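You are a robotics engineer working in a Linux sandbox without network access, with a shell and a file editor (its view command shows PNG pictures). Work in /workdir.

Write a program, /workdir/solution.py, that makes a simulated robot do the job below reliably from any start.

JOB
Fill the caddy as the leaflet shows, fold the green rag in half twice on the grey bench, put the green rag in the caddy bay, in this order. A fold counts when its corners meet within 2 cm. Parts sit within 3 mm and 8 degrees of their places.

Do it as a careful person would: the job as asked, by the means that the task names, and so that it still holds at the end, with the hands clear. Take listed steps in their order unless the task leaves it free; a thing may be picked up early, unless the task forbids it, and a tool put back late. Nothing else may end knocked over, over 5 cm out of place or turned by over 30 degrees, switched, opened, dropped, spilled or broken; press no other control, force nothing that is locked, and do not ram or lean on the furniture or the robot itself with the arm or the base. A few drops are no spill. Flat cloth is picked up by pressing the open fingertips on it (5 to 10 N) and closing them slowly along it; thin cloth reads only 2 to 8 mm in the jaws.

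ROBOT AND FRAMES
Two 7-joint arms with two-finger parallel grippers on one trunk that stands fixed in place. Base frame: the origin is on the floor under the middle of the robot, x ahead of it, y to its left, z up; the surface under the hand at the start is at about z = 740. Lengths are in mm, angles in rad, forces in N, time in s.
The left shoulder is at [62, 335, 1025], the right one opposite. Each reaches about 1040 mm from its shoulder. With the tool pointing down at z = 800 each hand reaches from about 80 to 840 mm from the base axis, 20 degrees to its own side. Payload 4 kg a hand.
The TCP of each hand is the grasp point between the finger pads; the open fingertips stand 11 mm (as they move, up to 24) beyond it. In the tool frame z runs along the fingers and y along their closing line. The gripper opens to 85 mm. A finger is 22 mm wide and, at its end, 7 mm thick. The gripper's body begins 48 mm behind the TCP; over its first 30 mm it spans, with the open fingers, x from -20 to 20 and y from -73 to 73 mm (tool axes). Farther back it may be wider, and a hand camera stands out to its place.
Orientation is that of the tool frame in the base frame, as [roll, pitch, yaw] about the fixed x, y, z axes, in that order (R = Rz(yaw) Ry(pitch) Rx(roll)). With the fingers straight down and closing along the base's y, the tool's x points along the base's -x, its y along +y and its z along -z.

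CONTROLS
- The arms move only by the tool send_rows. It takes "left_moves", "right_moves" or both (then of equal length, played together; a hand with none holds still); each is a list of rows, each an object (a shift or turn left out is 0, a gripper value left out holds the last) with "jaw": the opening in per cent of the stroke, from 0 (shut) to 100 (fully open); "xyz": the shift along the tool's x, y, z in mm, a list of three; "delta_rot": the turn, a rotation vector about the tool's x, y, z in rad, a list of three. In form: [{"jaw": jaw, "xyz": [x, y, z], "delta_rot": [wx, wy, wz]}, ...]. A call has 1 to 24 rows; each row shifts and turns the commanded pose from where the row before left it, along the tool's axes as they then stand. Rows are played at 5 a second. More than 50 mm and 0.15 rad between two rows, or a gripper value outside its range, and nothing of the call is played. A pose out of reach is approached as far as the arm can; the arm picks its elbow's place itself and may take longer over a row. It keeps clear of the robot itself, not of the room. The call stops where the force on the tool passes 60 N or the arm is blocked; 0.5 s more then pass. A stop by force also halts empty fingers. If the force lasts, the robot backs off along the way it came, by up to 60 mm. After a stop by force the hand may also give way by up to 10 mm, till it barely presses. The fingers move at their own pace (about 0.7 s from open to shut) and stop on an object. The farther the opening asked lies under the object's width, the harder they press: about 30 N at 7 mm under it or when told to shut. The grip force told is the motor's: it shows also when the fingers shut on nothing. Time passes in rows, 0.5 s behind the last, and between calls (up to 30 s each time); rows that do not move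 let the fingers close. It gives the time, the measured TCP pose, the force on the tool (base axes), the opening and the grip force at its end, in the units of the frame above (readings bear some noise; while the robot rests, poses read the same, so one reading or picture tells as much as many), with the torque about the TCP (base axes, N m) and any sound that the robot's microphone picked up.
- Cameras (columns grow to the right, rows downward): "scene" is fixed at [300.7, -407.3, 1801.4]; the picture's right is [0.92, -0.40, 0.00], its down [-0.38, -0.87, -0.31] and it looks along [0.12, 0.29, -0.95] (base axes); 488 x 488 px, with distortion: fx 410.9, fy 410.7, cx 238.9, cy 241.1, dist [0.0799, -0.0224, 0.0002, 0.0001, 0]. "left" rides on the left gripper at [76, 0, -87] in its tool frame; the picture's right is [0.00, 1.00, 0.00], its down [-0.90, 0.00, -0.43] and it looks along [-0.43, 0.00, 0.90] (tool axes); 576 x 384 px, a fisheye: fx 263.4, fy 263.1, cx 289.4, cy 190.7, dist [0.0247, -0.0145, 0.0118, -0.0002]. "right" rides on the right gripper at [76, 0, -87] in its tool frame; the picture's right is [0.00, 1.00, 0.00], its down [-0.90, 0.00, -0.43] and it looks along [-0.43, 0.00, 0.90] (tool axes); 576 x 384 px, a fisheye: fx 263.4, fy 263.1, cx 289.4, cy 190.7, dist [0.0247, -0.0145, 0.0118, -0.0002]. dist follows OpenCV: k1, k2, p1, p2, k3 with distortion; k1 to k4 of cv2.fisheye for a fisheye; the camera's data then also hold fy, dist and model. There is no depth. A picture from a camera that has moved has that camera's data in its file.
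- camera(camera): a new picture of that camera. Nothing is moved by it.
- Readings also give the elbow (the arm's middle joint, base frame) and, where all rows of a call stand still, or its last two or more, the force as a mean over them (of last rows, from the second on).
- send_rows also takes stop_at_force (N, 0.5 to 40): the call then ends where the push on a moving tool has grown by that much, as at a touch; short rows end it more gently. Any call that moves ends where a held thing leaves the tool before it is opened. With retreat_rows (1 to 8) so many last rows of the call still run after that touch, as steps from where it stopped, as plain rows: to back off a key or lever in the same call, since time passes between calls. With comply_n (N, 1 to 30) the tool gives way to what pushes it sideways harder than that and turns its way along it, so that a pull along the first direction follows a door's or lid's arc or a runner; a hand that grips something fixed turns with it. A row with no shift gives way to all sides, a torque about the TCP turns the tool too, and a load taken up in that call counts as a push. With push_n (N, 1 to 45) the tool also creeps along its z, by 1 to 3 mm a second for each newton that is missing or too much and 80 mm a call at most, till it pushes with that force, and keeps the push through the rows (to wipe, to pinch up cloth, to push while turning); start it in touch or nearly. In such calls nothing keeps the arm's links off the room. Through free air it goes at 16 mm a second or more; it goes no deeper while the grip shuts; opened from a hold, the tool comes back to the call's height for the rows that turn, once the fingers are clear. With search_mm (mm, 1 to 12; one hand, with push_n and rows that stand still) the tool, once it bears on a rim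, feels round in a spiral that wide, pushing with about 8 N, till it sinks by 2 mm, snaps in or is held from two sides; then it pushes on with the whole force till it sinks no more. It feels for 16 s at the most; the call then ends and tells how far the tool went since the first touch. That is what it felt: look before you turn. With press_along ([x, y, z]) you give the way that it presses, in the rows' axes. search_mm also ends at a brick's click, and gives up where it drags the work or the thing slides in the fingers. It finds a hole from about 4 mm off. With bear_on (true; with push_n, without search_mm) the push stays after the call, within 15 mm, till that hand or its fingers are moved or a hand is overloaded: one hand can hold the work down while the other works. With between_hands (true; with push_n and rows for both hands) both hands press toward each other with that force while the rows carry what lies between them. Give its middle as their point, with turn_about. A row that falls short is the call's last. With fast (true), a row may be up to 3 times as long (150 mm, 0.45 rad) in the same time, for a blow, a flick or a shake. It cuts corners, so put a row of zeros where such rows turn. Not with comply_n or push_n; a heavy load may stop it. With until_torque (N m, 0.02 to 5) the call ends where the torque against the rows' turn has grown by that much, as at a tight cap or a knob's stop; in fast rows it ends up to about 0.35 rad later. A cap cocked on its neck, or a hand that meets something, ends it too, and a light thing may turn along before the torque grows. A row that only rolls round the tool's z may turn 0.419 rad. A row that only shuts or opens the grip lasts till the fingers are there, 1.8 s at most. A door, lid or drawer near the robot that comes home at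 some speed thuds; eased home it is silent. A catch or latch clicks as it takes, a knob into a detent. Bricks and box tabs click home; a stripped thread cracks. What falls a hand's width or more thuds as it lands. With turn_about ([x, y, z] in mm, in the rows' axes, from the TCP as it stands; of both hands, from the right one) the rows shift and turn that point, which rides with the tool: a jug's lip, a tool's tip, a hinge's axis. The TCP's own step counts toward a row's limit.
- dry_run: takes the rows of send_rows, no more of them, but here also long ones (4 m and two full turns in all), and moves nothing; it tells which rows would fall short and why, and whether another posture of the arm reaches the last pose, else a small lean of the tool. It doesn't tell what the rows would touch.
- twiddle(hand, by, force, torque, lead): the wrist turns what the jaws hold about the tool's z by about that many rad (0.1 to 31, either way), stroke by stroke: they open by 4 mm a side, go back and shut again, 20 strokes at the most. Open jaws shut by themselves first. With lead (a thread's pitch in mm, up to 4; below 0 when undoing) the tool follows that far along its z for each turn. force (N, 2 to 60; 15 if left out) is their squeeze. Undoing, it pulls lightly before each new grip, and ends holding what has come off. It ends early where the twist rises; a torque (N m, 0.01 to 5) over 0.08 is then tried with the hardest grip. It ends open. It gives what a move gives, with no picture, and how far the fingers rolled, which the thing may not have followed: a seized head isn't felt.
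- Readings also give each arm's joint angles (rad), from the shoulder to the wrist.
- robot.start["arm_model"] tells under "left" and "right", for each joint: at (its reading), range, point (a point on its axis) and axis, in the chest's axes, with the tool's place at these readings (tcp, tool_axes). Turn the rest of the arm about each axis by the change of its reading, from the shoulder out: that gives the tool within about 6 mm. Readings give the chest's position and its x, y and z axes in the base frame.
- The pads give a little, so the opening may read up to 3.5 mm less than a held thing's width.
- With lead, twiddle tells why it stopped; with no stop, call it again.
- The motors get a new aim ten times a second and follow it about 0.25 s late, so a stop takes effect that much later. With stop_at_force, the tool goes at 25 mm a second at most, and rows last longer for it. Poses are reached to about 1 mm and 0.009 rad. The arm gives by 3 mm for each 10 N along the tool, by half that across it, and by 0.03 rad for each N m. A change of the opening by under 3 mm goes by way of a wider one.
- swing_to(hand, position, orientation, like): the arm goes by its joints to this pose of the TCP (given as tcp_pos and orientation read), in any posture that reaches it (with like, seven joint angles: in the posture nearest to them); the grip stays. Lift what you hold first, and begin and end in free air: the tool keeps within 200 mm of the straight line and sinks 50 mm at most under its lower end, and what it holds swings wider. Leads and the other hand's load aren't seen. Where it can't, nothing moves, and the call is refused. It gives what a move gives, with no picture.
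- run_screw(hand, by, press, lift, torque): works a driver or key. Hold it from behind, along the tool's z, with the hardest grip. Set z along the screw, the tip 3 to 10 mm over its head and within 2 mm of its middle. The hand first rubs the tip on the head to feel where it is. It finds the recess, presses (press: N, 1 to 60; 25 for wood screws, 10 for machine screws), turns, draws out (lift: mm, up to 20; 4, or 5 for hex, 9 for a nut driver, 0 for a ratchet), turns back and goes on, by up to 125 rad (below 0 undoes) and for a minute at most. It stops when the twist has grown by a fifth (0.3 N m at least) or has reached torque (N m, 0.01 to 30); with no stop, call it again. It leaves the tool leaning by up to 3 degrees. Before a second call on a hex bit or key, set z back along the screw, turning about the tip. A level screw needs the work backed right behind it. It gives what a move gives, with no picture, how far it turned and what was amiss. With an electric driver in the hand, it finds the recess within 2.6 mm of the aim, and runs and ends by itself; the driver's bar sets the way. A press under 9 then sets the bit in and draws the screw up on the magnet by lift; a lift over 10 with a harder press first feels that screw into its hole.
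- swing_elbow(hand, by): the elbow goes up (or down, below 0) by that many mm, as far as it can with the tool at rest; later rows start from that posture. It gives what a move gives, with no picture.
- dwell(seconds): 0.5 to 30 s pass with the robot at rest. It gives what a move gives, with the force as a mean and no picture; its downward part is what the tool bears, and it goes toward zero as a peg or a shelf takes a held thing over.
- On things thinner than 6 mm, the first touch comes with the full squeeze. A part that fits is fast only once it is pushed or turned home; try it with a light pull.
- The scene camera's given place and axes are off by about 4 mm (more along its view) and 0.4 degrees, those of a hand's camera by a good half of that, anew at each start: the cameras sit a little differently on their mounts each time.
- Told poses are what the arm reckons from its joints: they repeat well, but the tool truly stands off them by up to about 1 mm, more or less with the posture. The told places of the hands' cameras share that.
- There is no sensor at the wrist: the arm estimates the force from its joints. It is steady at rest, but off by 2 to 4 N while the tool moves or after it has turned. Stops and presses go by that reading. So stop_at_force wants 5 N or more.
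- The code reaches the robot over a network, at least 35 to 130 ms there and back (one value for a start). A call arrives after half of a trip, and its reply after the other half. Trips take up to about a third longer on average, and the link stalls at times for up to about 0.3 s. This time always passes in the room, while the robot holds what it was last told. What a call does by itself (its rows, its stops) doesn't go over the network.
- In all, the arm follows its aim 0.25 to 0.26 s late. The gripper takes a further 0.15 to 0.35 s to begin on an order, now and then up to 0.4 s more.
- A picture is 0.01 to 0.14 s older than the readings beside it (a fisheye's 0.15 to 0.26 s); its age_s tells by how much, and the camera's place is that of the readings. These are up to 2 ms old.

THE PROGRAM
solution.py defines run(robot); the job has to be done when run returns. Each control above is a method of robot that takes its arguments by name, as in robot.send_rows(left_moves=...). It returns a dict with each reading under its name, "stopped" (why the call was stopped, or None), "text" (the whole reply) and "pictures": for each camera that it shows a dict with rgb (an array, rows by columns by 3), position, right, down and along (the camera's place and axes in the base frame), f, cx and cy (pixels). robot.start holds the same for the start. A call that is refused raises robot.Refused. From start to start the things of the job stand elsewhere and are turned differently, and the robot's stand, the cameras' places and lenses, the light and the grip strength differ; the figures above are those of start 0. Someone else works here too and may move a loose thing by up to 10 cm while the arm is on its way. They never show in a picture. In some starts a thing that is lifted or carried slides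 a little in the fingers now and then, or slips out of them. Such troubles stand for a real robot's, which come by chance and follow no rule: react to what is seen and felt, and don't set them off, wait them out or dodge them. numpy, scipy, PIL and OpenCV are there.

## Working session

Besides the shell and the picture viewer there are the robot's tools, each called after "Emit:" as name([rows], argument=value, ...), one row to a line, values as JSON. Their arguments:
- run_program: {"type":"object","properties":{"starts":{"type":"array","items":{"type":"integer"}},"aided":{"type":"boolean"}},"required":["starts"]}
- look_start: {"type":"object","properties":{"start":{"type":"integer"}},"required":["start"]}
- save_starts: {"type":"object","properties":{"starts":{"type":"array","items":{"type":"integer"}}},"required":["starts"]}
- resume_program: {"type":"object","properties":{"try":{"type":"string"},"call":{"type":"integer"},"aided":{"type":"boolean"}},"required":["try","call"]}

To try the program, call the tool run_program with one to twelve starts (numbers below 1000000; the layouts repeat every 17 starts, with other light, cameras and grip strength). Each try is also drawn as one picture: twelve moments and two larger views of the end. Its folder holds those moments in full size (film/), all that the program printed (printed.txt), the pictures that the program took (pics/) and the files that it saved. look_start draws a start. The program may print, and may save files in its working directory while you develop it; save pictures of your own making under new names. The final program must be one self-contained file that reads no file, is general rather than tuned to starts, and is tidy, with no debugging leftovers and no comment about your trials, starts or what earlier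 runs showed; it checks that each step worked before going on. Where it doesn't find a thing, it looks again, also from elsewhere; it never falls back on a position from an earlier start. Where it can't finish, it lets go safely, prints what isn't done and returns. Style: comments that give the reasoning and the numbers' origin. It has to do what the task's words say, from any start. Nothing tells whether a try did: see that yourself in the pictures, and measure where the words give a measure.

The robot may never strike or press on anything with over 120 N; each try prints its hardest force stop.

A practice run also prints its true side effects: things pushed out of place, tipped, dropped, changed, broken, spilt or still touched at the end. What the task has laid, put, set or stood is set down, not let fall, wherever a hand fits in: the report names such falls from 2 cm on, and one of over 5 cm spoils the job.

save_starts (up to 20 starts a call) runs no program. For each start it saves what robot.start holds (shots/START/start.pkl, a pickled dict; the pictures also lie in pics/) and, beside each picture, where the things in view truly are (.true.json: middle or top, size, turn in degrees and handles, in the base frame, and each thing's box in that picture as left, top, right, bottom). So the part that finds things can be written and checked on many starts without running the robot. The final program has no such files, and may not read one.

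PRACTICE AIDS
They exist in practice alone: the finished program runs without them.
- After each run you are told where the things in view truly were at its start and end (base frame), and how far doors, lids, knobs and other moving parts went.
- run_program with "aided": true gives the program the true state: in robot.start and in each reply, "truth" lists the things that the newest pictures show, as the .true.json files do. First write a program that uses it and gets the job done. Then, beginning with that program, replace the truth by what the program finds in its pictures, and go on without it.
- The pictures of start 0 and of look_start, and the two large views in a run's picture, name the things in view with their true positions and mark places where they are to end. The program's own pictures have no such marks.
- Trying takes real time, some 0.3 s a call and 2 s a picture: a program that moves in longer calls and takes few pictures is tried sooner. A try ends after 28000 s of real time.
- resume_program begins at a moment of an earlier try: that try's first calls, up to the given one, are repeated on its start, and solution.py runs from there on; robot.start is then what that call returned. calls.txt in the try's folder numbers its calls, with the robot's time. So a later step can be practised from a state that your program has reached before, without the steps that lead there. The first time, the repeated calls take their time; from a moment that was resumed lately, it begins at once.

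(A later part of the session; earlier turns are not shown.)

```bash
cd /workdir; cat dev/p20_motion.py
```

```text
# --------------------------------------------------------------- obstacles

class Box:
    def __init__(self, foot, size, yaw=0.0):
        self.half = np.array(size, float) / 2
        self.middle = np.array(foot, float) + UP * self.half[2]
        self.axes = turn(UP * yaw)

    def distance(self, points):
        d = np.abs((points - self.middle) @ self.axes) - self.half
        return np.linalg.norm(np.maximum(d, 0), axis=-1) + np.minimum(d.max(-1), 0)


class Rod:
    def __init__(self, foot, axis, length, radius):
        self.axis, self.half, self.radius = axis, length / 2, radius
        self.middle = foot + axis * self.half

    def distance(self, points):
        along = (points - self.middle) @ self.axis
        out = np.linalg.norm(points - self.middle - along[..., None] * self.axis, axis=-1)
        a, b = np.abs(along) - self.half, out - self.radius
        return np.hypot(np.maximum(a, 0), np.maximum(b, 0)) + np.minimum(np.maximum(a, b), 0)


class Room:
    """What is known to stand about, as named lists of solids."""

    def __init__(self):
        self.solids = {}

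    def gap(self, balls, touching=()):
        """Least distance of balls (x, y, z, radius) from the solids, and whose it is."""
        gaps = [(float((solid.distance(balls[..., :3]) - balls[..., 3]).min()), name)
                for name, solids in self.solids.items() if name not in touching
                for solid in solids]
        return min(gaps, default=(np.inf, None))


# ------------------------------------------------------------------ motion

class Trouble(Exception):
    """A step went wrong in a way that calls for a new look and a new try."""


def split_pose(R):
    """Tool axes as (level rotation vector that tips the tool, camera side)."""
    axis = np.cross(-UP, R[:, 2])
    tip = unit(axis) * np.arctan2(norm(axis), -R[2, 2])
    return tip, angle_of(turn(-tip) @ R[:, 0])


def join_pose(tip, side):
    return turn(tip) @ tool_down(side)


def finger_length(width):
    """How far the fingertips stand beyond the TCP: 11 mm open, 24 mm shut, on an arc."""
    return float(np.interp(width, [0, 20, 42, 65, 85], [24.5, 24, 22.5, 18, 11]))


def gripper_balls(width):
    """The hand as balls (x, y, z, radius) in the tool frame, fingers first."""
    end, y = finger_length(width), width / 2
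    half = [(x, y + 3.5, end - d, 3.5) for x in (-7.5, 0, 7.5) for d in (3.5, 11, 19, 27, 35)]
    for x in (-7, 7):  # the links bulge outwards behind the 38 mm long pads
        half += [(x, y + 8, end - 46, 9), (x, y + 17, end - 61, 13), (x, y / 2 + 35, end - 78, 14),
                 (x, 54, -78, 17)]
    half += [(0, 24, -68, 20), (56, 25, -153, 29)]
    body = [(0, 0, -68, 20), (0, 0, -108, 41), (0, 0, -145, 41), (0, 0, -185, 39),
            (0, 0, -225, 39), (0, 0, -265, 41), (0, 0, -310, 48),
            (83, 0, -100, 21), (55, 0, -115, 20), (56, 0, -153, 29), (-45, 0, -104, 21)]
    half = np.array(half, float)
    return np.vstack([half, half * [1, -1, 1, 1], body])


class Goal:
    """A pose that a hand passes, with the speed (mm/s) and opening (mm) of the way there."""

    def __init__(self, p, R=None, jaw=None, speed=220.0):
        self.p, self.R, self.jaw, self.speed = np.array(p, float), R, jaw, speed


class Hand:
    STROKE = 85.0
    UPPER, FORE, WRIST = 420.8, 314.4, 309.5  # link lengths of the told arm model
    SHUT = finger_length(0)

    def __init__(self, rig, name):
        self.rig, self.name = rig, name
        start = rig.robot.start
        self.arm = Arm(start["arm_model"][name], np.array(start["chest position"]),
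                       start["chest axes"])
        self.shoulder = self.arm.points[1]

    def read(self, key):
        return np.array(self.rig.readings[f"{self.name}_{key}"], float)

    p = property(lambda self: self.read("tcp_pos"))
    R = property(lambda self: Rotation.from_euler("xyz", self.read("orientation")).as_matrix())
    q = property(lambda self: self.read("joint angles"))
    force = property(lambda self: self.read("force"))
    width = property(lambda self: float(self.read("gripper_width")))
    tip = property(lambda self: self.p + self.SHUT * self.R[:, 2])
    side = property(lambda self: split_pose(self.R)[1])

    def bearing(self, p):
        return angle_of(np.asarray(p) - self.shoulder)

    def elbow(self, wrist):
        """The elbow's highest place for a place of the wrist."""
        line = wrist - self.shoulder
        d = np.clip(norm(line), 150, self.UPPER + self.FORE - 1)
        along = (d * d + self.UPPER ** 2 - self.FORE ** 2) / (2 * d)
        u = unit(line)
        return self.shoulder + along * u + np.sqrt(self.UPPER ** 2 - along ** 2) * unit(UP - u[2] * u)

    def ease(self, p, R):
        """Least margin (rad) that the elbow-up posture keeps at a pose.

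        Outside it the wrist flips over or a joint meets its stop (the told
        ranges, less a little), and the arm then swings its elbow into the room.
        """
        wrist = p - self.WRIST * R[:, 2]
        line = wrist - self.shoulder
        if not 200 < norm(line) < self.UPPER + self.FORE - 1:
            return -1.0
        elbow = self.elbow(wrist)
        along = unit(wrist - elbow)
        across = heading(angle_of(line) + np.pi / 2)
        fold = np.arccos(along @ unit(elbow - self.shoulder))
        bend = np.arccos(np.clip(R[:, 2] @ along, -1, 1))
        swivel = np.arctan2(R[:, 2] @ across, R[:, 2] @ np.cross(across, along))
        roll = np.arctan2(along @ R[:, 1], along @ R[:, 0])
        return float(min(fold - 0.4, 2.4 - fold, bend - 0.25, 1.97 - bend, 1.5 - abs(swivel),
                         2.75 - abs(roll), (norm(line[:2]) - 130) / 200))

    def posture(self, p, R):
        """The elbow-up joint angles for a pose, or None if it is out of reach."""
        seed = [self.arm.axes[0, 2] * self.bearing(p - self.WRIST * R[:, 2]),
                0.6, 0.0, 1.3, 0.0, 1.2, 0.0]
        _, axes, _, joint_axes = self.arm.forward(seed)
        seed[6] = np.sign(joint_axes[6, 2]) * wrap(split_pose(R)[1] - split_pose(axes)[1])
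        return self.arm.solve(p, R, seed, upright=0.5)

    def balls(self, p=None, R=None, width=None):
        """Hand and arm as balls in the base frame; as they stand, if no pose is given."""
        now = p is None
        p, R = (self.p, self.R) if now else (p, R)
        hand = gripper_balls(self.width if width is None else width)
        hand[:, :3] = p + hand[:, :3] @ R.T
        wrist = p - self.WRIST * R[:, 2]
        elbow = self.read("elbow") if now else self.elbow(wrist)
        return np.vstack([hand, np.linspace([*wrist, 46], [*elbow, 50], 8),
                          np.linspace([*elbow, 52], [*self.shoulder, 52], 9)])

    def least_lean(self, place, side, along=None, roll=0.0):
        """The most upright pose with this camera side that the arm takes easily.

        `place` gives the TCP for given tool axes. The tool leans in the upright
        plane of heading `along` (else of the shoulder), and `roll` tips it
        across that.
        """
        along = self.bearing(place(tool_down(side))) if along is None else along
        for lean in sorted(np.arange(-0.9, 0.91, 0.03), key=abs):
            R = turn(heading(along) * roll) @ join_pose(-heading(along + np.pi / 2) * lean, side)
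            if self.ease(place(R), R) > 0.08:
                return place(R), R
        raise Trouble(f"the {self.name} hand cannot reach {np.round(place(tool_down(side)))}")

    def tip_at(self, point, side=None, speed=200.0, jaw=None, **leaning):
        """The goal that brings the shut fingertips to a point."""
        pose = self.least_lean(lambda R: point - self.SHUT * R[:, 2],
                               self.side if side is None else side, **leaning)
        return Goal(*pose, jaw=jaw, speed=speed)

    def aim(self, target, distance, side):
        """The goal from which the camera sees a target clear of the fingers."""
        camera, sight = np.array([76, 0, -87.0]), np.array([-np.sin(0.1), 0, np.cos(0.1)])
        return Goal(*self.least_lean(lambda R: target - R @ (camera + distance * sight), side))

    def legs(self, goals):
        """Start and end of each leg as (place, tip, side).

        Turns go round the way that keeps the last joint off its stops, which
        lie where the camera faces the shoulder.
        """
        q = self.q
        _, R, _, axes = self.arm.forward(np.append(q[:6], 0.0))
        mid = self.bearing(self.p) + wrap(split_pose(R)[1] - self.bearing(self.p))
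        wound = mid - q[6] * float(axes[6] @ R[:, 2])
        last = (self.p, split_pose(self.R)[0], wound + wrap(self.side - wound))
        out = []
        for goal in goals:
            tip, side = last[1:]
            if goal.R is not None:
                tip, side = split_pose(goal.R)
                mid = self.bearing(goal.p - self.WRIST * goal.R[:, 2])
                near = last[2] + wrap(side - last[2])
                side = near if abs(near - last[2]) < 0.3 else mid + wrap(side - mid)
            out.append((last, (goal.p, tip, side)))
            last = out[-1][1]
        return out

    def go(self, *goals, **options):
        return self.rig.go({self: goals}, **options)

    def grip(self, width):
        return self.rig.send({self: [{"jaw": 100 * width / self.STROKE}]})

    def look(self):
        return self.rig.look(self.name)


class Rig:
    """The robot: both hands, the latest readings and what it knows of the room."""

    def __init__(self, robot):
        self.robot = robot
        self.readings = dict(robot.start)
        self.left, self.right = Hand(self, "left"), Hand(self, "right")
        self.hands = (self.left, self.right)
        self.room = Room()

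    def call(self, control, **arguments):
        try:
            reply = getattr(self.robot, control)(**arguments)
        except self.robot.Refused as refusal:
            raise Trouble(f"{control} was refused: {refusal}") from None
        self.readings.update(reply)
        return reply

    def look(self, camera):
        return View(self.call("camera", camera=camera)["pictures"][camera])

    def wait(self, seconds):
        self.call("dwell", seconds=seconds)

    def send(self, rows, **options):
        """Play rows, 24 to a call; gives the reason of a stop, or None."""
        for i in range(0, max(map(len, rows.values())), 24):
            moves = {hand.name + "_moves": r[i:i + 24] for hand, r in rows.items()}
            stopped = self.call("send_rows", **moves, **options)["stopped"]
            if stopped:
                return stopped
        return None

    def gap(self, poses, touching=()):
        """Least clearance, and from what, with hands at poses {hand: (p, R, width)}."""
        a, b = (hand.balls(*poses.get(hand, ())) for hand in self.hands)
        between = np.linalg.norm(a[:, None, :3] - b[:, :3], axis=2) - a[:, None, 3] - b[:, 3]
        moving = np.vstack([balls for hand, balls in zip(self.hands, (a, b)) if hand in poses])
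        # The arm's own guard keeps about 20 mm, and its elbow is not quite where reckoned.
        return min((float(between.min()) - 25, "other arm"), self.room.gap(moving, touching))

    def path(self, plan):
        """Poses {hand: (p, R, width)}, row by row, that lead hands in step through goals."""
        legs = {hand: hand.legs(goals) for hand, goals in plan.items()}
        width = {hand: hand.width for hand in plan}
        for i in range(len(next(iter(plan.values())))):
            count = 1
            for hand, goals in plan.items():
                a, b = legs[hand][i]
                turning = np.hypot(norm(b[1] - a[1]), b[2] - a[2])
                step = min(goals[i].speed / 5, 48.0)  # 5 rows a second, 50 mm and 0.15 rad a row
                count = max(count, int(np.ceil(max(norm(b[0] - a[0]) / step, turning / 0.125))))
                width[hand] = width[hand] if goals[i].jaw is None else goals[i].jaw
            for t in np.arange(1, count + 1) / count:
                poses = {}
                for hand in plan:
                    p, tip, side = (a + t * (b - a) for a, b in zip(*legs[hand][i]))
                    poses[hand] = (p, join_pose(tip, side), width[hand])
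                yield poses

    def go(self, plan, touching=(), **options):
        """Lead one or both hands through their goals, unless they would hit something."""
        path = list(self.path(plan))
        before = {hand: (hand.p, hand.R, hand.width) for hand in plan}
        least = min(self.gap(before, touching)[0] - 1, 0)
        rows = {hand: [] for hand in plan}
        for poses in path:
            gap, name = self.gap(poses, touching)
            if gap < least:
                raise Trouble(f"the way is blocked by the {name}")
            for hand, (p, R, width) in poses.items():
                p0, R0, width0 = before[hand]
                row = {"xyz": (R0.T @ (p - p0)).tolist(), "delta_rot": rotvec_of(R0.T @ R).tolist()}
                if width != width0:
                    row["jaw"] = 100 * width / Hand.STROKE
                rows[hand].append(row)
            before = poses
        stopped = self.send(rows, **options)
        if stopped and "stop_at_force" not in options:
            raise Trouble(stopped)
        if not stopped and any(norm(hand.p - before[hand][0]) > 12 for hand in plan):
            raise Trouble("a move fell short")
        return stopped
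```

```bash
cd /workdir; cat dev/p50_rag.py
```

```text
# ---------------------------------------------------------- seeing the rag

# The rag's print: six cells a side, each a green field and then a pale line, so
# that one of any two opposite edges ends in a pale hem.
RAG, CELL, LINE = 297.0, 49.5, 7.0


def tints(view):
    """Log ratios green/red and green/blue, zero on grey things, and log brightness."""
    rgb = cv2.GaussianBlur(view.rgb.astype(np.float32), (0, 0), 0.7) + 6
    red, green, blue = np.moveaxis(np.log(rgb), 2, 0)
    a, b = green - red, green - blue
    grey = (np.abs(a) < 0.22) & (np.abs(b) < 0.25) & (rgb[..., 1] > 60)
    return a - np.median(a[grey]), b - np.median(b[grey]), green


class Corner:
    """One of the rag's own corners, with its edges ahead and back along the outline."""

    def __init__(self, p, ahead, back):
        self.p, self.ahead, self.back = p, ahead, back


class Sheet:
    """The rag as one picture shows it, mapped onto the surface under it."""

    def __init__(self, view, z=BENCH + 2):
        self.view, self.z = view, z
        self.rgb = view.rgb.astype(np.float32)
        self.green = np.minimum(*tints(view)[:2])
        origin = np.array([100.0, -600.0, z])
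        x, y = np.meshgrid(np.arange(900.0), np.arange(1400.0), indexing="ij")
        green = self.read(self.green, origin + np.dstack([x, y, 0 * x]))
        core = cv2.erode((green > 0.14).astype(np.uint8), np.ones((9, 9))) > 0
        if core.sum() < 800:
            raise Trouble("the rag is not in view")
        self.level = float(np.median(green[core]))
        mask = cv2.morphologyEx((green > 0.45 * self.level).astype(np.uint8), cv2.MORPH_OPEN,
                                np.ones((3, 3)))
        mask = cv2.morphologyEx(mask, cv2.MORPH_CLOSE,  # bridges the pale lines
                                cv2.getStructuringElement(cv2.MORPH_ELLIPSE, (21, 21)))
        line = max(cv2.findContours(mask, cv2.RETR_EXTERNAL, cv2.CHAIN_APPROX_NONE)[0],
                   key=cv2.contourArea)
        self.area = cv2.contourArea(line)
        rows, columns = np.nonzero(cv2.drawContours(0 * mask, [line], 0, 1, -1)[::2, ::2])
        self.points = origin + 2.0 * np.column_stack([rows, columns, 0 * rows])
        self.middle = self.points.mean(0)
        ring = ndimage.gaussian_filter1d(line[:, 0, ::-1].astype(float), 1.5, axis=0, mode="wrap")
        if cv2.contourArea(ring.astype(np.float32), True) < 0:
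            ring = ring[::-1]
        ring = np.vstack([ring, ring[:1]])
        run = np.append(0, np.cumsum(np.linalg.norm(np.diff(ring, axis=0), axis=1)))
        at = np.arange(0, run[-1], 2.0)  # anticlockwise, a point every 2 mm
        self.outline = origin + np.column_stack([np.interp(at, run, ring[:, 0]),
                                                 np.interp(at, run, ring[:, 1]), 0 * at])

    def read(self, image, points):
        return sample(image, self.view.project(points))

    def profile(self, image, p, u, steps, half_width):
        """Values at p + steps * u, as the median over a band across u."""
        across = np.arange(-half_width, half_width + 1, 2.0)[:, None, None] * np.cross(UP, u)
        return np.median(self.read(image, p + np.asarray(steps)[:, None] * u + across), axis=0)

    def along(self, i):
        return self.outline[np.asarray(i) % len(self.outline)]

    def end(self, u):
        """The farthest point along u, and the way into the cloth from there."""
        p = self.outline[np.argmax(self.outline @ u)]
        near = self.points[np.linalg.norm(self.points - p, axis=1) < 55]
        return p, unit(near.mean(0) - p)

    def corners(self):
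        """Square bends of the outline where the print starts as it does at an edge."""
        def edge(i, j):
            points = self.along(np.arange(i, j, np.sign(j - i)))
            _, spread, axes = np.linalg.svd(points - points.mean(0), full_matrices=False)
            way = axes[0] * np.sign(axes[0] @ (points[-1] - points[0]))
            return points.mean(0), way, spread[1] / np.sqrt(len(points))

        def cell(p, u, v):
            g = self.profile(self.green, p + 22 * u, v, np.arange(64.0), 15)
            return (min(g[6:35].min(), g[55:].max()) - g[39:52].min()) / max(np.median(g[6:35]), 0.05)

        i = np.arange(len(self.outline))
        a, b = self.along(i + 12) - self.outline, self.along(i - 12) - self.outline
        inner = np.arctan2(np.cross(a, b)[:, 2], (a * b).sum(1)) % (2 * np.pi)
        found = []
        for k in i[(inner == ndimage.minimum_filter1d(inner, 15, mode="wrap")) & (inner < 2.1)]:
            (p, u, bent_u), (q, v, bent_v) = edge(k + 3, k + 26), edge(k - 3, k - 26)
            if abs(u @ v) > 0.35 or max(bent_u, bent_v) > 2.2:
                continue
            p = p + u * np.linalg.solve(np.column_stack([u, -v])[:2], (q - p)[:2])[0]
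            if min(cell(p, u, v), cell(p, v, u)) > 0.35 and norm(p - self.outline[k]) < 9:
                found.append(Corner(p, u, v))
        return found

    def pairs(self):
        """Corners that share a free edge; the cloth lies to the left of first to second."""
        return [(a, b) for a, b in itertools.permutations(self.corners(), 2)
                if 0.8 * RAG < norm(b.p - a.p) < RAG + 15
                and min(unit(b.p - a.p) @ a.ahead, unit(a.p - b.p) @ b.back) > 0.88]

    def pale_line(self, p, u, within=9):
        """The middle of the pale line that crosses the way u near p, or None."""
        steps = np.arange(-within - 6, within + 6.1, 0.5)
        g = ndimage.gaussian_filter1d(self.profile(self.green, p, u, steps, 14), 3)
        k = int(np.argmin(g))
        if abs(steps[k]) > within or g[k] > 0.72 * min(g[:k].max(), g[k:].max()):
            return None
        return p + steps[k] * u

    def border(self, p, u, half_width=14):
        """Where the green ends on the way u from p, a point within 40 mm of that edge."""
        steps = np.arange(-40, 40, 0.5)
        g = self.profile(self.green, p, u, steps, half_width)
        green = np.nonzero(g > 0.62 * self.level)[0]
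        if not len(green):
            raise Trouble("the rag's edge is not where its outline is")
        return p + steps[green.max()] * u

    def hem(self, a, b):
        """Width of pale cloth outside the green along the edge a to b, in line widths."""
        u, steps = np.cross(unit(b - a), UP), np.arange(-56, 19.0)
        starts = [self.border(p, u) for p in np.linspace(a, b, 14)[2:-2]]
        rgb = np.median([self.profile(self.rgb, p, u, steps, 14) for p in starts], axis=0)
        green, bench = rgb[26:46].mean(0), rgb[-5:].mean(0)
        pale = rgb[:22][np.argmax(rgb[:22, 0])]
        shares = np.linalg.lstsq(np.column_stack([pale - bench, green - bench]), (rgb - bench).T,
                                 rcond=None)[0][0]
        return float(shares[55:65].sum() / max(shares[:22].sum(), 1.0))

    def rectangle(self):
        """Middle, long axis, the two side lengths and the share of it that is green."""
        middle, size, angle = cv2.minAreaRect(self.outline[:, :2].astype(np.float32))
        axis = heading(np.radians(angle) + (np.pi / 2 if size[1] > size[0] else 0))
        return at_height(middle, self.z), axis, max(size), min(size), self.area / np.prod(size)

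    def midline(self, a, b):
        """Ends of the middle line that runs beside the free edge a to b.

        None unless the cloth is flat from that edge to well beyond the line: full
        width, and the printed lines at their pitch.
        """
        e = unit(b.p - a.p)
        n = np.cross(UP, e)
        local = np.column_stack([(self.points - a.p) @ e, (self.points - a.p) @ n])
        width = norm(b.p - a.p)
        covered = 4 * ((local > 0) & (local < [width, 235])).all(1).sum() / (width * 235)
        if abs(width - (RAG - LINE)) > 10 or covered < 0.93:
            return None
        hem = self.hem(a.p, b.p) > 0.45
        ends = []
        for corner, inward, out in ((a, a.back, -e), (b, b.ahead, e)):
            p = self.border(corner.p - 22 * out, -n) - LINE / 2 * n
            for _ in range(3):
                p = self.pale_line(p + CELL * unit(inward + n), n, 6)
                if p is None:
                    return None
            # The middle is one border of the third line: the one away from the hem.
            ends.append(self.border(p + 20 * n, out, 10) - n * (20 + (LINE if hem else -LINE) / 2))
        return ends if abs(norm(ends[1] - ends[0]) - (RAG - LINE)) < 14 else None


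# -------------------------------------------------------- handling the rag

class Hold:
    """A grip on cloth at a point of the bench; what is gripped stands along `ridge`.

    As a pinch, both fingertips slide and raise a pleat. As a scoop, the finger
    on the side `scoop` slides on the bench and turns the cloth's edge up against
    the other one, which pins all layers down.
    """

    def __init__(self, hand, p, ridge, width=48.0, scoop=None, thickness=0.0):
        self.hand, self.p, self.width, self.scoop = hand, at_height(p, BENCH), width, scoop
        side = angle_of(ridge)
        self.reversed = abs(wrap(side - hand.bearing(p))) > 2.5
        self.side = side + np.pi * self.reversed
        roll = 0.0
        if scoop is not None:  # tipped so that both fingers touch at once
            roll = -np.sign(np.cross(heading(self.side), scoop)[2]) * thickness / width

        def place(R):
            lean = R[2, 0]  # a leaning fingertip touches with a corner, 11 mm off its middle
            touch = R @ [-11 * np.clip(lean / 0.15, -1, 1), 0, finger_length(width)]
            return self.p + UP * (4 + thickness / 2) - touch

        self.tcp, self.R = hand.least_lean(place, self.side, along=self.side, roll=roll)

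    @property
    def pose(self):
        return self.tcp, self.R, self.width

    def closing(self, count):
        rows = [{"jaw": 100 * w / Hand.STROKE} for w in np.linspace(self.width, 0, count + 1)]
        rows += [{"jaw": 0}, {"jaw": 0}]
        if self.scoop is not None:  # the hand follows, a row late as the fingers are
            for row in rows[2:-1]:
                row["xyz"] = (self.R.T @ -self.scoop * self.width / 2 / count).tolist()
        return rows


class RagWork:
    """Spreads the rag, folds it twice and lays it in the bay.

    A fold is made by pinching the flat cloth on its middle line and lifting it:
    the halves hang side by side, and are laid down trailing. So the pleat of the
    pinch becomes the crease, and the corners are never touched.
    """

    PLEAT = 24.0  # half of a pinch's opening stands between the pads
    ONE_LAYER, TWO_LAYERS = 1.4, 3.9  # least jaw readings: the cloth squeezes to 1.1 mm

    def __init__(self, rig, site):
        self.rig, self.site = rig, site
        self.left, self.right = rig.hands
        # The free part of the bench, left of the caddy and not too near the left shoulder.
        self.near = max(site.front + 45, 345)
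        self.low, self.high = site.caddy_left(), site.left
        self.mid = min(self.low + 235, (self.low + self.high) / 2 + 5)

    # -- moves

    def park(self):
        right = self.right
        if right.tip[2] < 950:
            right.go(right.tip_at(at_height(right.tip, 960)))
        right.go(right.tip_at(np.array([self.near + 60, self.low - 190, 1040]), 0.6))

    def see(self, hand, target, distance, side=0.0):
        hand.go(hand.aim(at_height(target, BENCH), distance, side))
        return Sheet(hand.look())

    def survey(self):
        return self.see(self.left, [self.near + 140, self.mid], 490)

    def take(self, *holds, push=7, count=10):
        """Close on the cloth and lift it a little; gives what the jaws then read."""
        rig, plan = self.rig, {}
        for hold in holds:
            hand = hold.hand
            plan[hand] = [hand.tip_at(at_height(hand.tip, max(hand.tip[2], 870)), jaw=hold.width),
                          hand.tip_at(hold.p + 130 * UP, hold.side),
                          hand.tip_at(hold.p + 30 * UP, hold.side, along=hold.side),
                          Goal(hold.tcp, hold.R, speed=60)]
        rig.go(plan, touching=["bench"])
        rig.send({h.hand: [{"jaw": 100 * h.width / Hand.STROKE}] * 3 for h in holds}, push_n=push)
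        rig.send({h.hand: h.closing(count) for h in holds}, push_n=push)
        rig.go({h.hand: [h.hand.tip_at(h.hand.tip + 15 * UP, speed=70, along=h.side)]
                for h in holds}, touching=["bench"])
        rig.send({h.hand: [{"jaw": 0}] for h in holds})
        return [hold.hand.width for hold in holds]

    def let_go(self, *hands, sweep=None):
        """Open and rise; a sweep first tips the standing crease over."""
        self.rig.send({hand: [{"jaw": 30 if sweep is not None else 55}] for hand in hands})
        plan = {}
        for hand in hands:
            p = hand.tip + (0 if sweep is None else 40 * sweep)
            plan[hand] = [hand.tip_at(p + 2 * UP, speed=80), hand.tip_at(at_height(p, 880))]
        self.rig.go(plan, touching=["bench"])

    def abreast(self, span, *places):
        """Both hands, `span` apart across the robot, through (x, height, speed)."""
        self.rig.go({hand: [hand.tip_at(np.array([x, self.mid + way * span / 2, BENCH + z]),
                                        np.pi / 2, speed) for x, z, speed in places]
                     for hand, way in ((self.left, 1), (self.right, -1))}, touching=["bench"])

    def lay_out(self, hang, start):
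        """Lift what both hands hold, draw it taut and lay it down trailing.

        The hands go forward a little faster than down, so that the lower edge
        is drawn back flat as it lands.
        """
        rig, left, right = self.rig, self.left, self.right
        span = max(norm(left.tip - right.tip) - 12, 170)
        rig.go({hand: [hand.tip_at(at_height(hand.tip, BENCH + 130), speed=120)]
                for hand in rig.hands}, touching=["bench"])
        self.abreast(span, (start, hang + 55, 180))
        pull = [{"xyz": (left.R.T @ LEFT * 10).tolist()}] * int((390 - span) / 10 + 1)
        taut = rig.send({left: pull}, stop_at_force=6)
        span = norm(left.tip - right.tip) - 7
        self.abreast(span, (start - 15, hang + 40, 150))
        rig.wait(1.0)
        self.abreast(span, (start - 5, hang + 15, 120), (start + hang + 30, 13, 120))
        return bool(taut) and min(left.width, right.width) > 0.6

    def fits(self, *holds):
        return self.rig.gap({hold.hand: hold.pose for hold in holds}, ["bench"])[0] > 4

    # -- spreading

    def draw_out(self, sheet, way):
        """Take one end of the heap and lay it out: the tail's tip is then a corner."""
        left, right = self.left, self.right
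        p, inward = sheet.end(way)
        if self.take(Hold(left, p + 32 * inward, inward))[0] < self.ONE_LAYER:
            raise Trouble("the left hand missed the rag")
        way = heading(1.35)
        start = np.array([self.near + 70, min(self.low + 100, self.high - 260), BENCH])
        left.go(left.tip_at(left.tip + 25 * UP + 50 * LEFT, speed=80),  # first clear of the caddy
                left.tip_at(start + 90 * way + 240 * UP),
                left.tip_at(start + 420 * UP, np.pi / 2), touching=["bench"])
        self.rig.wait(0.8)
        left.go(left.tip_at(start + 5 * way + 385 * UP), left.tip_at(start + 370 * way + 50 * UP, speed=150))
        sheet = self.see(right, start + 85 * way, 370, np.pi / 2)
        p, inward = sheet.end(-way)
        hold = Hold(right, p + 36 * inward, unit(inward + 0.5 * heading(right.bearing(p))))
        if self.take(hold)[0] < self.ONE_LAYER:
            raise Trouble("the right hand missed the rag")

    def second_corner(self, sheet):
        """A left-hand hold on a corner next to the one that the right hand has."""
        held, options = at_height(self.right.tip, sheet.z), []
        for corner in sheet.corners():
            e, n = sorted((corner.ahead, corner.back), key=lambda v: v @ (corner.p - held))
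            if norm(corner.p - held) > 170:
                score = unit(held - corner.p) @ e - abs(norm(corner.p - held) - 265) / 200
                options += [(1 + score, corner.p + 20 * e + 33 * n, -e),
                            (score, corner.p + 27 * (e + n), unit(e + n))]
        p, inward = sheet.end(-AHEAD)
        options.append((-9, p + 38 * inward, inward))
        for _, p, ridge in sorted(options, key=lambda option: -option[0]):
            with contextlib.suppress(Trouble):
                hold = Hold(self.left, p, ridge)
                if not hold.reversed and self.fits(hold):
                    return hold
        raise Trouble("no second corner can be taken")

    def across(self, a, b, **kind):
        """Holds for both hands at two points, with the ridge on their line, or None."""
        a, b = sorted((a, b), key=lambda p: -p[1])
        with contextlib.suppress(Trouble):
            holds = Hold(self.left, a, a - b, **kind), Hold(self.right, b, a - b, **kind)
            if unit(a - b)[1] > 0.6 and self.fits(*holds):
                return holds
        return None

    def spread(self):
        """Work the rag flat; gives the ends of its middle line."""
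        left, right = self.left, self.right
        holding = relaid = 0
        for attempt in range(24):
            try:
                sheet = self.survey()
                pairs = sorted(sheet.pairs(), key=lambda pair: (pair[0].p + pair[1].p)[0])
                if holding and (pairs or holding > 3):
                    self.let_go(right)
                    self.park()
                    holding = 0
                    continue
                for pair in pairs:
                    ends = sheet.midline(*pair)
                    if ends and self.across(*ends):
                        return ends
                edges = [self.across(a.p + 18 * a.ahead + 31 * a.back, b.p + 18 * b.back + 31 * b.ahead)
                         for a, b in pairs]
                edges = [holds for holds in edges if holds]
                if edges and relaid < 3:
                    relaid += 1
                    if min(self.take(*edges[0])) < self.ONE_LAYER:
                        raise Trouble("a corner was missed")
                    self.lay_out(RAG - 33 - self.PLEAT, self.near)
                    self.let_go(left, right)
                    self.park()
                    continue
                if not holding:
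                    relaid = 0
                    self.draw_out(sheet, heading(0.3 + 0.5 * (attempt % 3)))
                elif self.take(self.second_corner(sheet))[0] < self.ONE_LAYER:
                    self.let_go(left)
                    holding += 1
                    continue
                if not self.lay_out(260, self.near):
                    raise Trouble("the rag slipped")
                self.let_go(left)
                holding += 1
            except Trouble as trouble:
                self.recover(trouble)
                holding = 0
        raise Trouble("the rag could not be spread")

    def recover(self, trouble):
        """Set down whatever the hands hold, on the free part of the bench."""
        print("rag:", trouble)
        high = [hand for hand in self.rig.hands if 0.5 < hand.width < 12 and hand.tip[2] > BENCH + 60]
        with contextlib.suppress(Trouble):
            if len(high) == 2:
                self.abreast(max(norm(self.left.tip - self.right.tip) - 10, 170), (self.near + 230, 20, 150))
            elif high:
                hand = high[0]
                over = np.array([self.near + 150, np.clip(hand.tip[1], self.low + 150, self.high - 60), BENCH])
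                hand.go(hand.tip_at(at_height(over, hand.tip[2])), hand.tip_at(over + 40 * UP, speed=150))
        for hand in self.rig.hands:
            hand.grip(55)
            if hand.tip[2] < 870:
                hand.go(hand.tip_at(at_height(hand.tip, 880)), touching=["bench"])
        self.park()

    # -- folding

    def fold_once(self, ends):
        a, b = ends
        e = unit(b - a)
        # The half that lands first goes round the outside of the bend and comes
        # out some mm short, so it is given that much more.
        shift = np.cross(UP, e) * np.sign(np.cross(UP, e)[0]) * -FIRST_SHIFT
        holds = self.across(a + 20 * e + shift, b - 20 * e + shift)
        if not holds or min(self.take(*holds)) < self.ONE_LAYER:
            raise Trouble("the middle line was missed")
        self.lay_half(RAG / 2 - self.PLEAT)

    def lay_half(self, hang):
        if not self.lay_out(hang, self.near + 30):
            raise Trouble("the rag slipped")
        self.let_go(self.left, self.right, sweep=AHEAD)
        self.park()

    def half(self):
        """The once-folded rag: sheet, middle, and the way along the crease."""
        sheet = self.see(self.left, [self.near + 135, self.mid], 330)
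        middle, axis, long, short, filled = sheet.rectangle()
        if not (RAG - 20 < long < RAG + 10 and RAG / 2 - 16 < short < RAG / 2 + 11 and filled > 0.9):
            raise Trouble(f"the first fold came out {long:.0f} by {short:.0f} mm")
        return sheet, middle, axis * np.sign(axis[1])

    def lay_trailing(self, start, way, hang, side, roll=0.0, drag=60):
        """Lay what hangs from the left hand down along a way; its lower edge lands at start."""
        left = self.left

        def goal(forward, height, tipped, speed=110):
            lean = tipped * np.sign(np.cross(way, heading(side))[2])
            return left.tip_at(start + forward * way + height * UP, side, speed, along=side, roll=lean)

        left.go(goal(-15, hang + 35, 0, 180))
        self.rig.wait(1.0)
        left.go(goal(-8, hang + 10, 0), goal(drag / 2, hang - 12, roll / 4),
                goal(drag + hang - 5, 14, roll), touching=["bench"])

    def fold_again(self):
        """Fold the half across; the pinch has to take both of its layers."""
        left = self.left
        for _ in range(8):
            sheet, middle, e = self.half()
            n = np.cross(e, UP)
            edges = [sheet.border(middle + way * RAG / 2 * e - 20 * n, way * e, 40) for way in (1, -1)]
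            hems = [sheet.hem(p - way * 45 * n, p + way * 45 * n) for p, way in zip(edges, (-1, 1))]
            p = np.mean(edges, axis=0) + 20 * n + e * LINE / 2 * np.sign(hems[0] - hems[1])
            hold = Hold(left, p - SECOND_SHIFT * e + SECOND_IN * n, n, width=SECOND_W)
            if self.take(hold, push=SECOND_PUSH, count=SECOND_N)[0] > self.TWO_LAYERS:
                hang = (RAG - hold.width) / 2 + 6
                left.go(left.tip_at(at_height(left.tip, BENCH + hang + 35), speed=100), touching=["bench"])
                if left.width > self.TWO_LAYERS - 0.5:
                    self.lay_trailing(np.array([p[0], self.mid - 130, BENCH]), LEFT, hang, 0.0, SECOND_ROLL)
                    self.let_go(left, sweep=LEFT)
                    return
                raise Trouble("the lower layer slipped out")
            self.let_go(left)
            self.relay_half()
        raise Trouble("the pinch took the upper layer alone")

    def relay_half(self):
        """Hang the half from its crease again, which takes out a pleat across it."""
        sheet = self.see(self.left, [self.near + 135, self.mid], 330)
        ends = []
        for way in (1, -1):
            p = sheet.end(unit(AHEAD + way * LEFT))[0] - 26 * way * LEFT
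            ends.append(sheet.border(p, AHEAD))
        n = np.cross(unit(ends[0] - ends[1]), UP)
        holds = self.across(*(p - 6 * n for p in ends), width=48.0, scoop=n, thickness=4.0)
        if not holds or min(self.take(*holds, push=5, count=12)) < self.ONE_LAYER:
            raise Trouble("the crease was missed")
        self.lay_half(RAG / 2 - 28)

    def quarter(self):
        sheet = self.see(self.left, [self.near + 135, self.mid], 300)
        middle, axis, long, short, filled = sheet.rectangle()
        if not (short > RAG / 2 - 20 and long < RAG / 2 + 14 and filled > 0.88):
            raise Trouble(f"the second fold came out {long:.0f} by {short:.0f} mm")
        return sheet, middle, axis
```

```bash
cd /workdir; cat dev/t_rag.py dev/dbg.py dev/dbg_rag.py dev/env.py dev/util.py dev/mk.sh dev/var.sh; ls runs | tail -15
```

```text
_rng=np.random.default_rng()
FIRST_SHIFT=float(_rng.choice([2,4])); SECOND_SHIFT=float(_rng.choice([2,4])); SECOND_IN=float(_rng.choice([0,12])); SECOND_W=float(_rng.choice([48,60])); SECOND_PUSH=9; SECOND_N=20; SECOND_ROLL=0.7
class Site:
    def __init__(s,rig):
        c=T(rig,'paint caddy'); b=None
        b=T(rig,'grey bench')
        if b is None:
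            rig.left.look(); rig.right.look(); b=T(rig,'grey bench')
        top=b['top'] if b else [725,-120]
        s.front,s.left=top[0]-415,top[1]+620; s.c=c; a=np.radians(c['yaw']); o=at_height(c['centre'],740)
        rm=rig.room.solids; rm['bench']=[Box([top[0],top[1],700],[830,1240,40])]; rm['caddy']=[Box(o,[330,210,34],a)]
        P=lambda x,y:o+heading(a)*x+heading(a+np.pi/2)*y
        rm['bottles']=[Rod(P(-138,y),UP,84,13) for y in(-66,0,66)]; rm['brush']=[Rod(P(-57,-6),UP,147,5)]
        l=T(rig,'paint caddy leaflet')
        if l: rm['leaflet']=[Box(at_height(l['centre'],740),l['size'],np.radians(l['yaw']))]
    def caddy_left(s):
        a=np.radians(s.c['yaw']); return s.c['centre'][1]+165*abs(np.sin(a))+105*abs(np.cos(a))
def prep(rig):
    for h,y in ((rig.left,300),(rig.right,-300)):
        h.go(h.tip_at(np.array([450,y,1060.]),0.0))
        q=h.posture(h.p,h.R)
        if np.abs(q-h.q).max()>0.8: note(rig,'swing',h.q); rig.call('swing_to',hand=h.name,position=h.p.tolist(),orientation=h.read('orientation').tolist(),like=q.tolist())
def run(robot):
    rig=Rig(robot)
    try:
        prep(rig); rig.left.look(); site=Site(rig); w=RagWork(rig,site)
        note(rig,'zone',w.near,w.low,w.high,'VAR',FIRST_SHIFT,SECOND_SHIFT,SECOND_IN,SECOND_W)
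        w.park()
        old=w.survey
        def survey():
            if rig.readings['clock']>420: raise KeyboardInterrupt
            return old()
        w.survey=survey
        w.fold_once(w.spread()); w.fold_again(); w.quarter()
    except Trouble as e: note(rig,'TROUBLE',e)
    except KeyboardInterrupt: note(rig,'TIME')
    except Exception: print(_tb.format_exc()[-900:])


# ---- development hooks (not part of the final program)
import time as _time, pickle as _pickle, json as _json, traceback as _tb
_T0=_time.time()
np.set_printoptions(precision=1,suppress=True,linewidth=200)
_N=[0]; _K=[0]; _TRUTH={}
_oldcall=Rig.call
_LOG=open('log.jsonl','w'); _OUT=open('out.txt','w'); _print=print
def print(*a,**k): _print(*a,file=_OUT,flush=True)
def _call(self,control,**a):
    _N[0]+=1
    rep=_oldcall(self,control,**a)
    for t in rep.get('truth') or []: _TRUTH[t['name']]=t
    if rep.get('stopped') and 'as was asked' not in rep['stopped']: print(f'  !{_N[0]} STOP',rep['stopped'][:160])
    if control=='send_rows':
        extra=[k+': '+str(v) for k,v in rep.items() if not k.startswith(('left_','right_','chest','truth','pictures','text','stopped','clock')) and 'joints allow' not in k and not k.startswith(('stop','hardest'))]
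        if extra: print(f'  !{_N[0]}',[e.replace('approached as far as the arm can','').replace('(1 is at the shoulder)','')[:200] for e in extra])
    rec={k:v for k,v in rep.items() if k not in('pictures','text')}
    rec['n']=_N[0]; rec['control']=control; rec['real']=round(_time.time()-_T0,1)
    rec['args']={k:v for k,v in a.items() if not k.endswith('_moves')}
    if control=='camera':
        _K[0]+=1; _pickle.dump((rep['pictures'][a['camera']],rep.get('truth'),{k:v for k,v in rep.items() if k.startswith(('left_','right_'))}),open(f"v{_K[0]:03d}_{_N[0]}{a['camera'][0]}.pkl",'wb'))
    _LOG.write(_json.dumps(rec,default=str)+'\n'); _LOG.flush()
    return rep
Rig.call=_call
def T(rig,name):
    for t in rig.readings.get('truth') or []: _TRUTH[t['name']]=t
    return _TRUTH.get(name)
def note(rig,*a): print(f"[{_N[0]} v{_K[0]} t={rig.readings['clock']:.0f}]",*a)
def corners(rig):
    t=T(rig,'green rag'); return np.array(t['own_corners']) if t else None
def spread4(rig):
    c=corners(rig); d=np.linalg.norm(c[:,None,:2]-c[None,:,:2],axis=2); o=np.argsort(c[:,2]); r=(c-c.mean(0)).round().astype(int)
    return f"max {d.max():.0f} x {r[:,0].tolist()} y {r[:,1].tolist()} z {(c[:,2]-740).astype(int).tolist()}"
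def hook(cls,name,after=None,before=None):
    old=getattr(cls,name)
    def new(self,*a,**k):
        if before: before(self,*a,**k)
        r=old(self,*a,**k)
        if after: after(self,r,*a,**k)
        return r
    setattr(cls,name,new)
def _take(s,r,*holds,**k):
    c=corners(s.rig); out=[]
    for h,w in zip(holds,r):
        d=np.linalg.norm(c-h.hand.tip,axis=1); out.append(f"{h.hand.name[0].upper()} w{w} c{d.argmin()}@{d.min():.0f} l{np.arccos(-h.R[2,2]):.2f}")
    note(s.rig,'take',*out)
hook(RagWork,'take',_take)
hook(RagWork,'lay_out',lambda s,r,hang,start: note(s.rig,f'laid {hang:.0f} {r} span {norm(s.left.tip-s.right.tip):.0f} open {T(s.rig,"green rag")["lies_open"]}',s.left.width,s.right.width))
hook(RagWork,'draw_out',before=lambda s,*a: note(s.rig,'draw_out'))
def _half(s,r):
    c=corners(s.rig); o=np.argsort(c[:,1]); out=[]
    top=s.__dict__.get('_near')
    for i,j in (o[:2],o[2:]):
        if top is not None and j in top: i,j=j,i
        out.append((c[i]-c[j])[:2].astype(int).tolist())
    note(s.rig,'HALF top-bottom',out)
hook(RagWork,'half',_half)
def _once(s,ends):
    c=corners(s.rig); o=np.argsort(c[:,0])[:2]; s._near=list(o); e=unit(ends[1]-ends[0]); n=np.cross(UP,e); n*=np.sign(n[0])
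    note(s.rig,'FOLD1 line at',sorted(round(float((ends[np.argmin([norm(p-c[i]) for p in ends])]-c[i])@n),1) for i in o))
hook(RagWork,'fold_once',before=_once)
hook(RagWork,'lay_trailing',lambda s,r,*a,**k: note(s.rig,'trailed',s.left.width,spread4(s.rig)),lambda s,*a,**k: note(s.rig,'hanging',s.left.width,spread4(s.rig)))
hook(RagWork,'quarter',lambda s,r: note(s.rig,'QUARTER',np.round(r[0].rectangle()[2:],2),spread4(s.rig)))
import sys; sys.path.insert(0,'/workdir/dev')
from util import *
import contextlib, time
for _f in sorted(glob.glob('/workdir/dev/p[2-9]0_*.py')): exec(compile(open(_f).read(),_f,'exec'))
np.set_printoptions(precision=1,suppress=True,linewidth=220)
def load(f):
    x=pickle.load(open(f,'rb')); return View(x[0]),{t['name']:t for t in x[1] or []}
class Fake:
    class Refused(Exception): pass
    def __init__(s,k=0): s.start=start(k)
import sys,json,pickle,glob,os
sys.path.insert(0,'/workdir/dev')
from p10_geom import *
from PIL import Image
def loadpic(path):
    path=path.replace('.png','').replace('.json','')
    d=json.load(open(path+'.json')); d['rgb']=np.array(Image.open(path+'.png').convert('RGB')); return d
def start(s): return pickle.load(open(f'/workdir/shots/{s}/start.pkl','rb'))
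def truth(s):
    th={}
    for c in ['scene','left','right']:
        for t in json.load(open(f'/workdir/shots/{s}/pics/000_{c}.true.json'))['things']: th[t['name']]=t
    return th
def save(a,name='a'): Image.fromarray(np.clip(a,0,255).astype(np.uint8)).save(f'/workdir/tmp/{name}.png')
def grid(ims,cols):
    H=max(a.shape[0] for a in ims);W=max(a.shape[1] for a in ims)
    M=np.zeros(((len(ims)+cols-1)//cols*H,cols*W,3),np.uint8)
    for i,a in enumerate(ims):
        if a.ndim==2: a=np.dstack([a]*3)
        M[i//cols*H:i//cols*H+a.shape[0],i%cols*W:i%cols*W+a.shape[1]]=np.clip(a,0,255)
    return M
def label(a,t,pos=(3,12),col=(255,255,0)):
    cv2.putText(a,str(t),pos,0,0.45,(0,0,0),3);cv2.putText(a,str(t),pos,0,0.45,col,1); return a
def plane(v,o,ex,ey,xs,ys):
    X,Y=np.meshgrid(xs,ys); P=np.asarray(o)+X[...,None]*np.asarray(ex)+Y[...,None]*np.asarray(ey)
    return sample(v.rgb,v.project(P))
#!/bin/bash
cd /workdir/dev; cat "$@" > ../solution.py; python3 -c "import ast;ast.parse(open('/workdir/solution.py').read())"
cd /workdir/dev; echo "VAR=$1" > var.py; shift; ./mk.sh p10_geom.py p20_motion.py dbg.py arm.py var.py "$@"
022_start15
023_start15
024_start15
025_start0
025_start1
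025_start10
025_start13
025_start15
025_start16
025_start2
025_start3
025_start4
025_start6
025_start8
025_start9
```

```bash
cd /workdir; for s in 0 2 8; do echo "=== $s"; cut -c1-190 runs/025_start$s/out.txt | head -70; done
```

```text
=== 0
[5 v1 t=13] zone 355.0 92.52347817364212 600.0 VAR 4.0 4.0 0.0 60.0
[8 v2 t=17] draw_out
[14 v2 t=31] take L w2.9 c3@31 l0.00
rag: the rag is not in view
[26 v4 t=60] draw_out
[31 v4 t=71] take L w7.2 c3@47 l0.00
rag: the rag is not in view
[42 v6 t=95] draw_out
[47 v6 t=108] take L w7.2 c3@36 l0.00
rag: the rag is not in view
[59 v8 t=137] draw_out
[64 v8 t=153] take L w6.5 c3@30 l0.00
rag: the rag is not in view
[76 v10 t=178] draw_out
[81 v10 t=192] take L w3.6 c3@59 l0.00
rag: the rag is not in view
[93 v12 t=221] draw_out
[98 v12 t=232] take L w9.1 c3@100 l0.00
rag: the rag is not in view
[109 v14 t=256] draw_out
[114 v14 t=269] take L w2.5 c1@48 l0.00
[125 v15 t=302] take R w2.9 c1@26 l0.36
rag: the way is blocked by the other arm
[135 v16 t=318] draw_out
[140 v16 t=335] take L w2.9 c2@22 l0.00
[150 v17 t=365] take R w4.0 c1@14 l0.36
rag: the way is blocked by the other arm
[158 v18 t=378] draw_out
[163 v18 t=395] take L w5.5 c3@40 l0.00
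[173 v19 t=427] take R w4.4 c1@21 l0.39
[179 v19 t=442] laid 260 True span 285 open 0.37 2.9 4.4
[181 v19 t=445] TIME
=== 2
[5 v1 t=13] zone 405.0 213.50059387350453 550.0 VAR 2.0 2.0 0.0 60.0
[8 v2 t=16] draw_out
[14 v2 t=36] take L w2.3 c3@21 l0.00
rag: the rag is not in view
rag: the rag is not in view
rag: the rag is not in view
rag: the rag is not in view
rag: the rag is not in view
rag: the rag is not in view
rag: the rag is not in view
rag: the rag is not in view
rag: the rag is not in view
rag: the rag is not in view
rag: the rag is not in view
rag: the rag is not in view
rag: the rag is not in view
rag: the rag is not in view
rag: the rag is not in view
rag: the rag is not in view
rag: the rag is not in view
rag: the rag is not in view
rag: the rag is not in view
rag: the rag is not in view
rag: the rag is not in view
rag: the rag is not in view
rag: the rag is not in view
rag: the rag is not in view
[139 v26 t=141] TROUBLE the rag could not be spread
=== 8
[5 v1 t=13] zone 405.0 39.44234803398816 500.0 VAR 4.0 4.0 0.0 48.0
[8 v2 t=16] draw_out
[14 v2 t=34] take L w3.5 c3@39 l0.00
rag: a move fell short
[32 v4 t=79] draw_out
[37 v4 t=91] take L w3.8 c3@33 l0.00
rag: a move fell short
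[54 v6 t=132] draw_out
[59 v6 t=149] take L w5.9 c3@88 l0.00
rag: the rag is not in view
rag: the rag is not in view
rag: the rag is not in view
rag: the rag is not in view
rag: the rag is not in view
rag: the rag is not in view
rag: the rag is not in view
rag: the rag is not in view
rag: the rag is not in view
rag: the rag is not in view
rag: the rag is not in view
rag: the rag is not in view
rag: the rag is not in view
rag: the rag is not in view
rag: the rag is not in view
rag: the rag is not in view
rag: the rag is not in view
rag: the rag is not in view
rag: the rag is not in view
rag: the rag is not in view
rag: the rag is not in view
rag: the rag is not in view
[174 v28 t=244] TROUBLE the rag could not be spread
```

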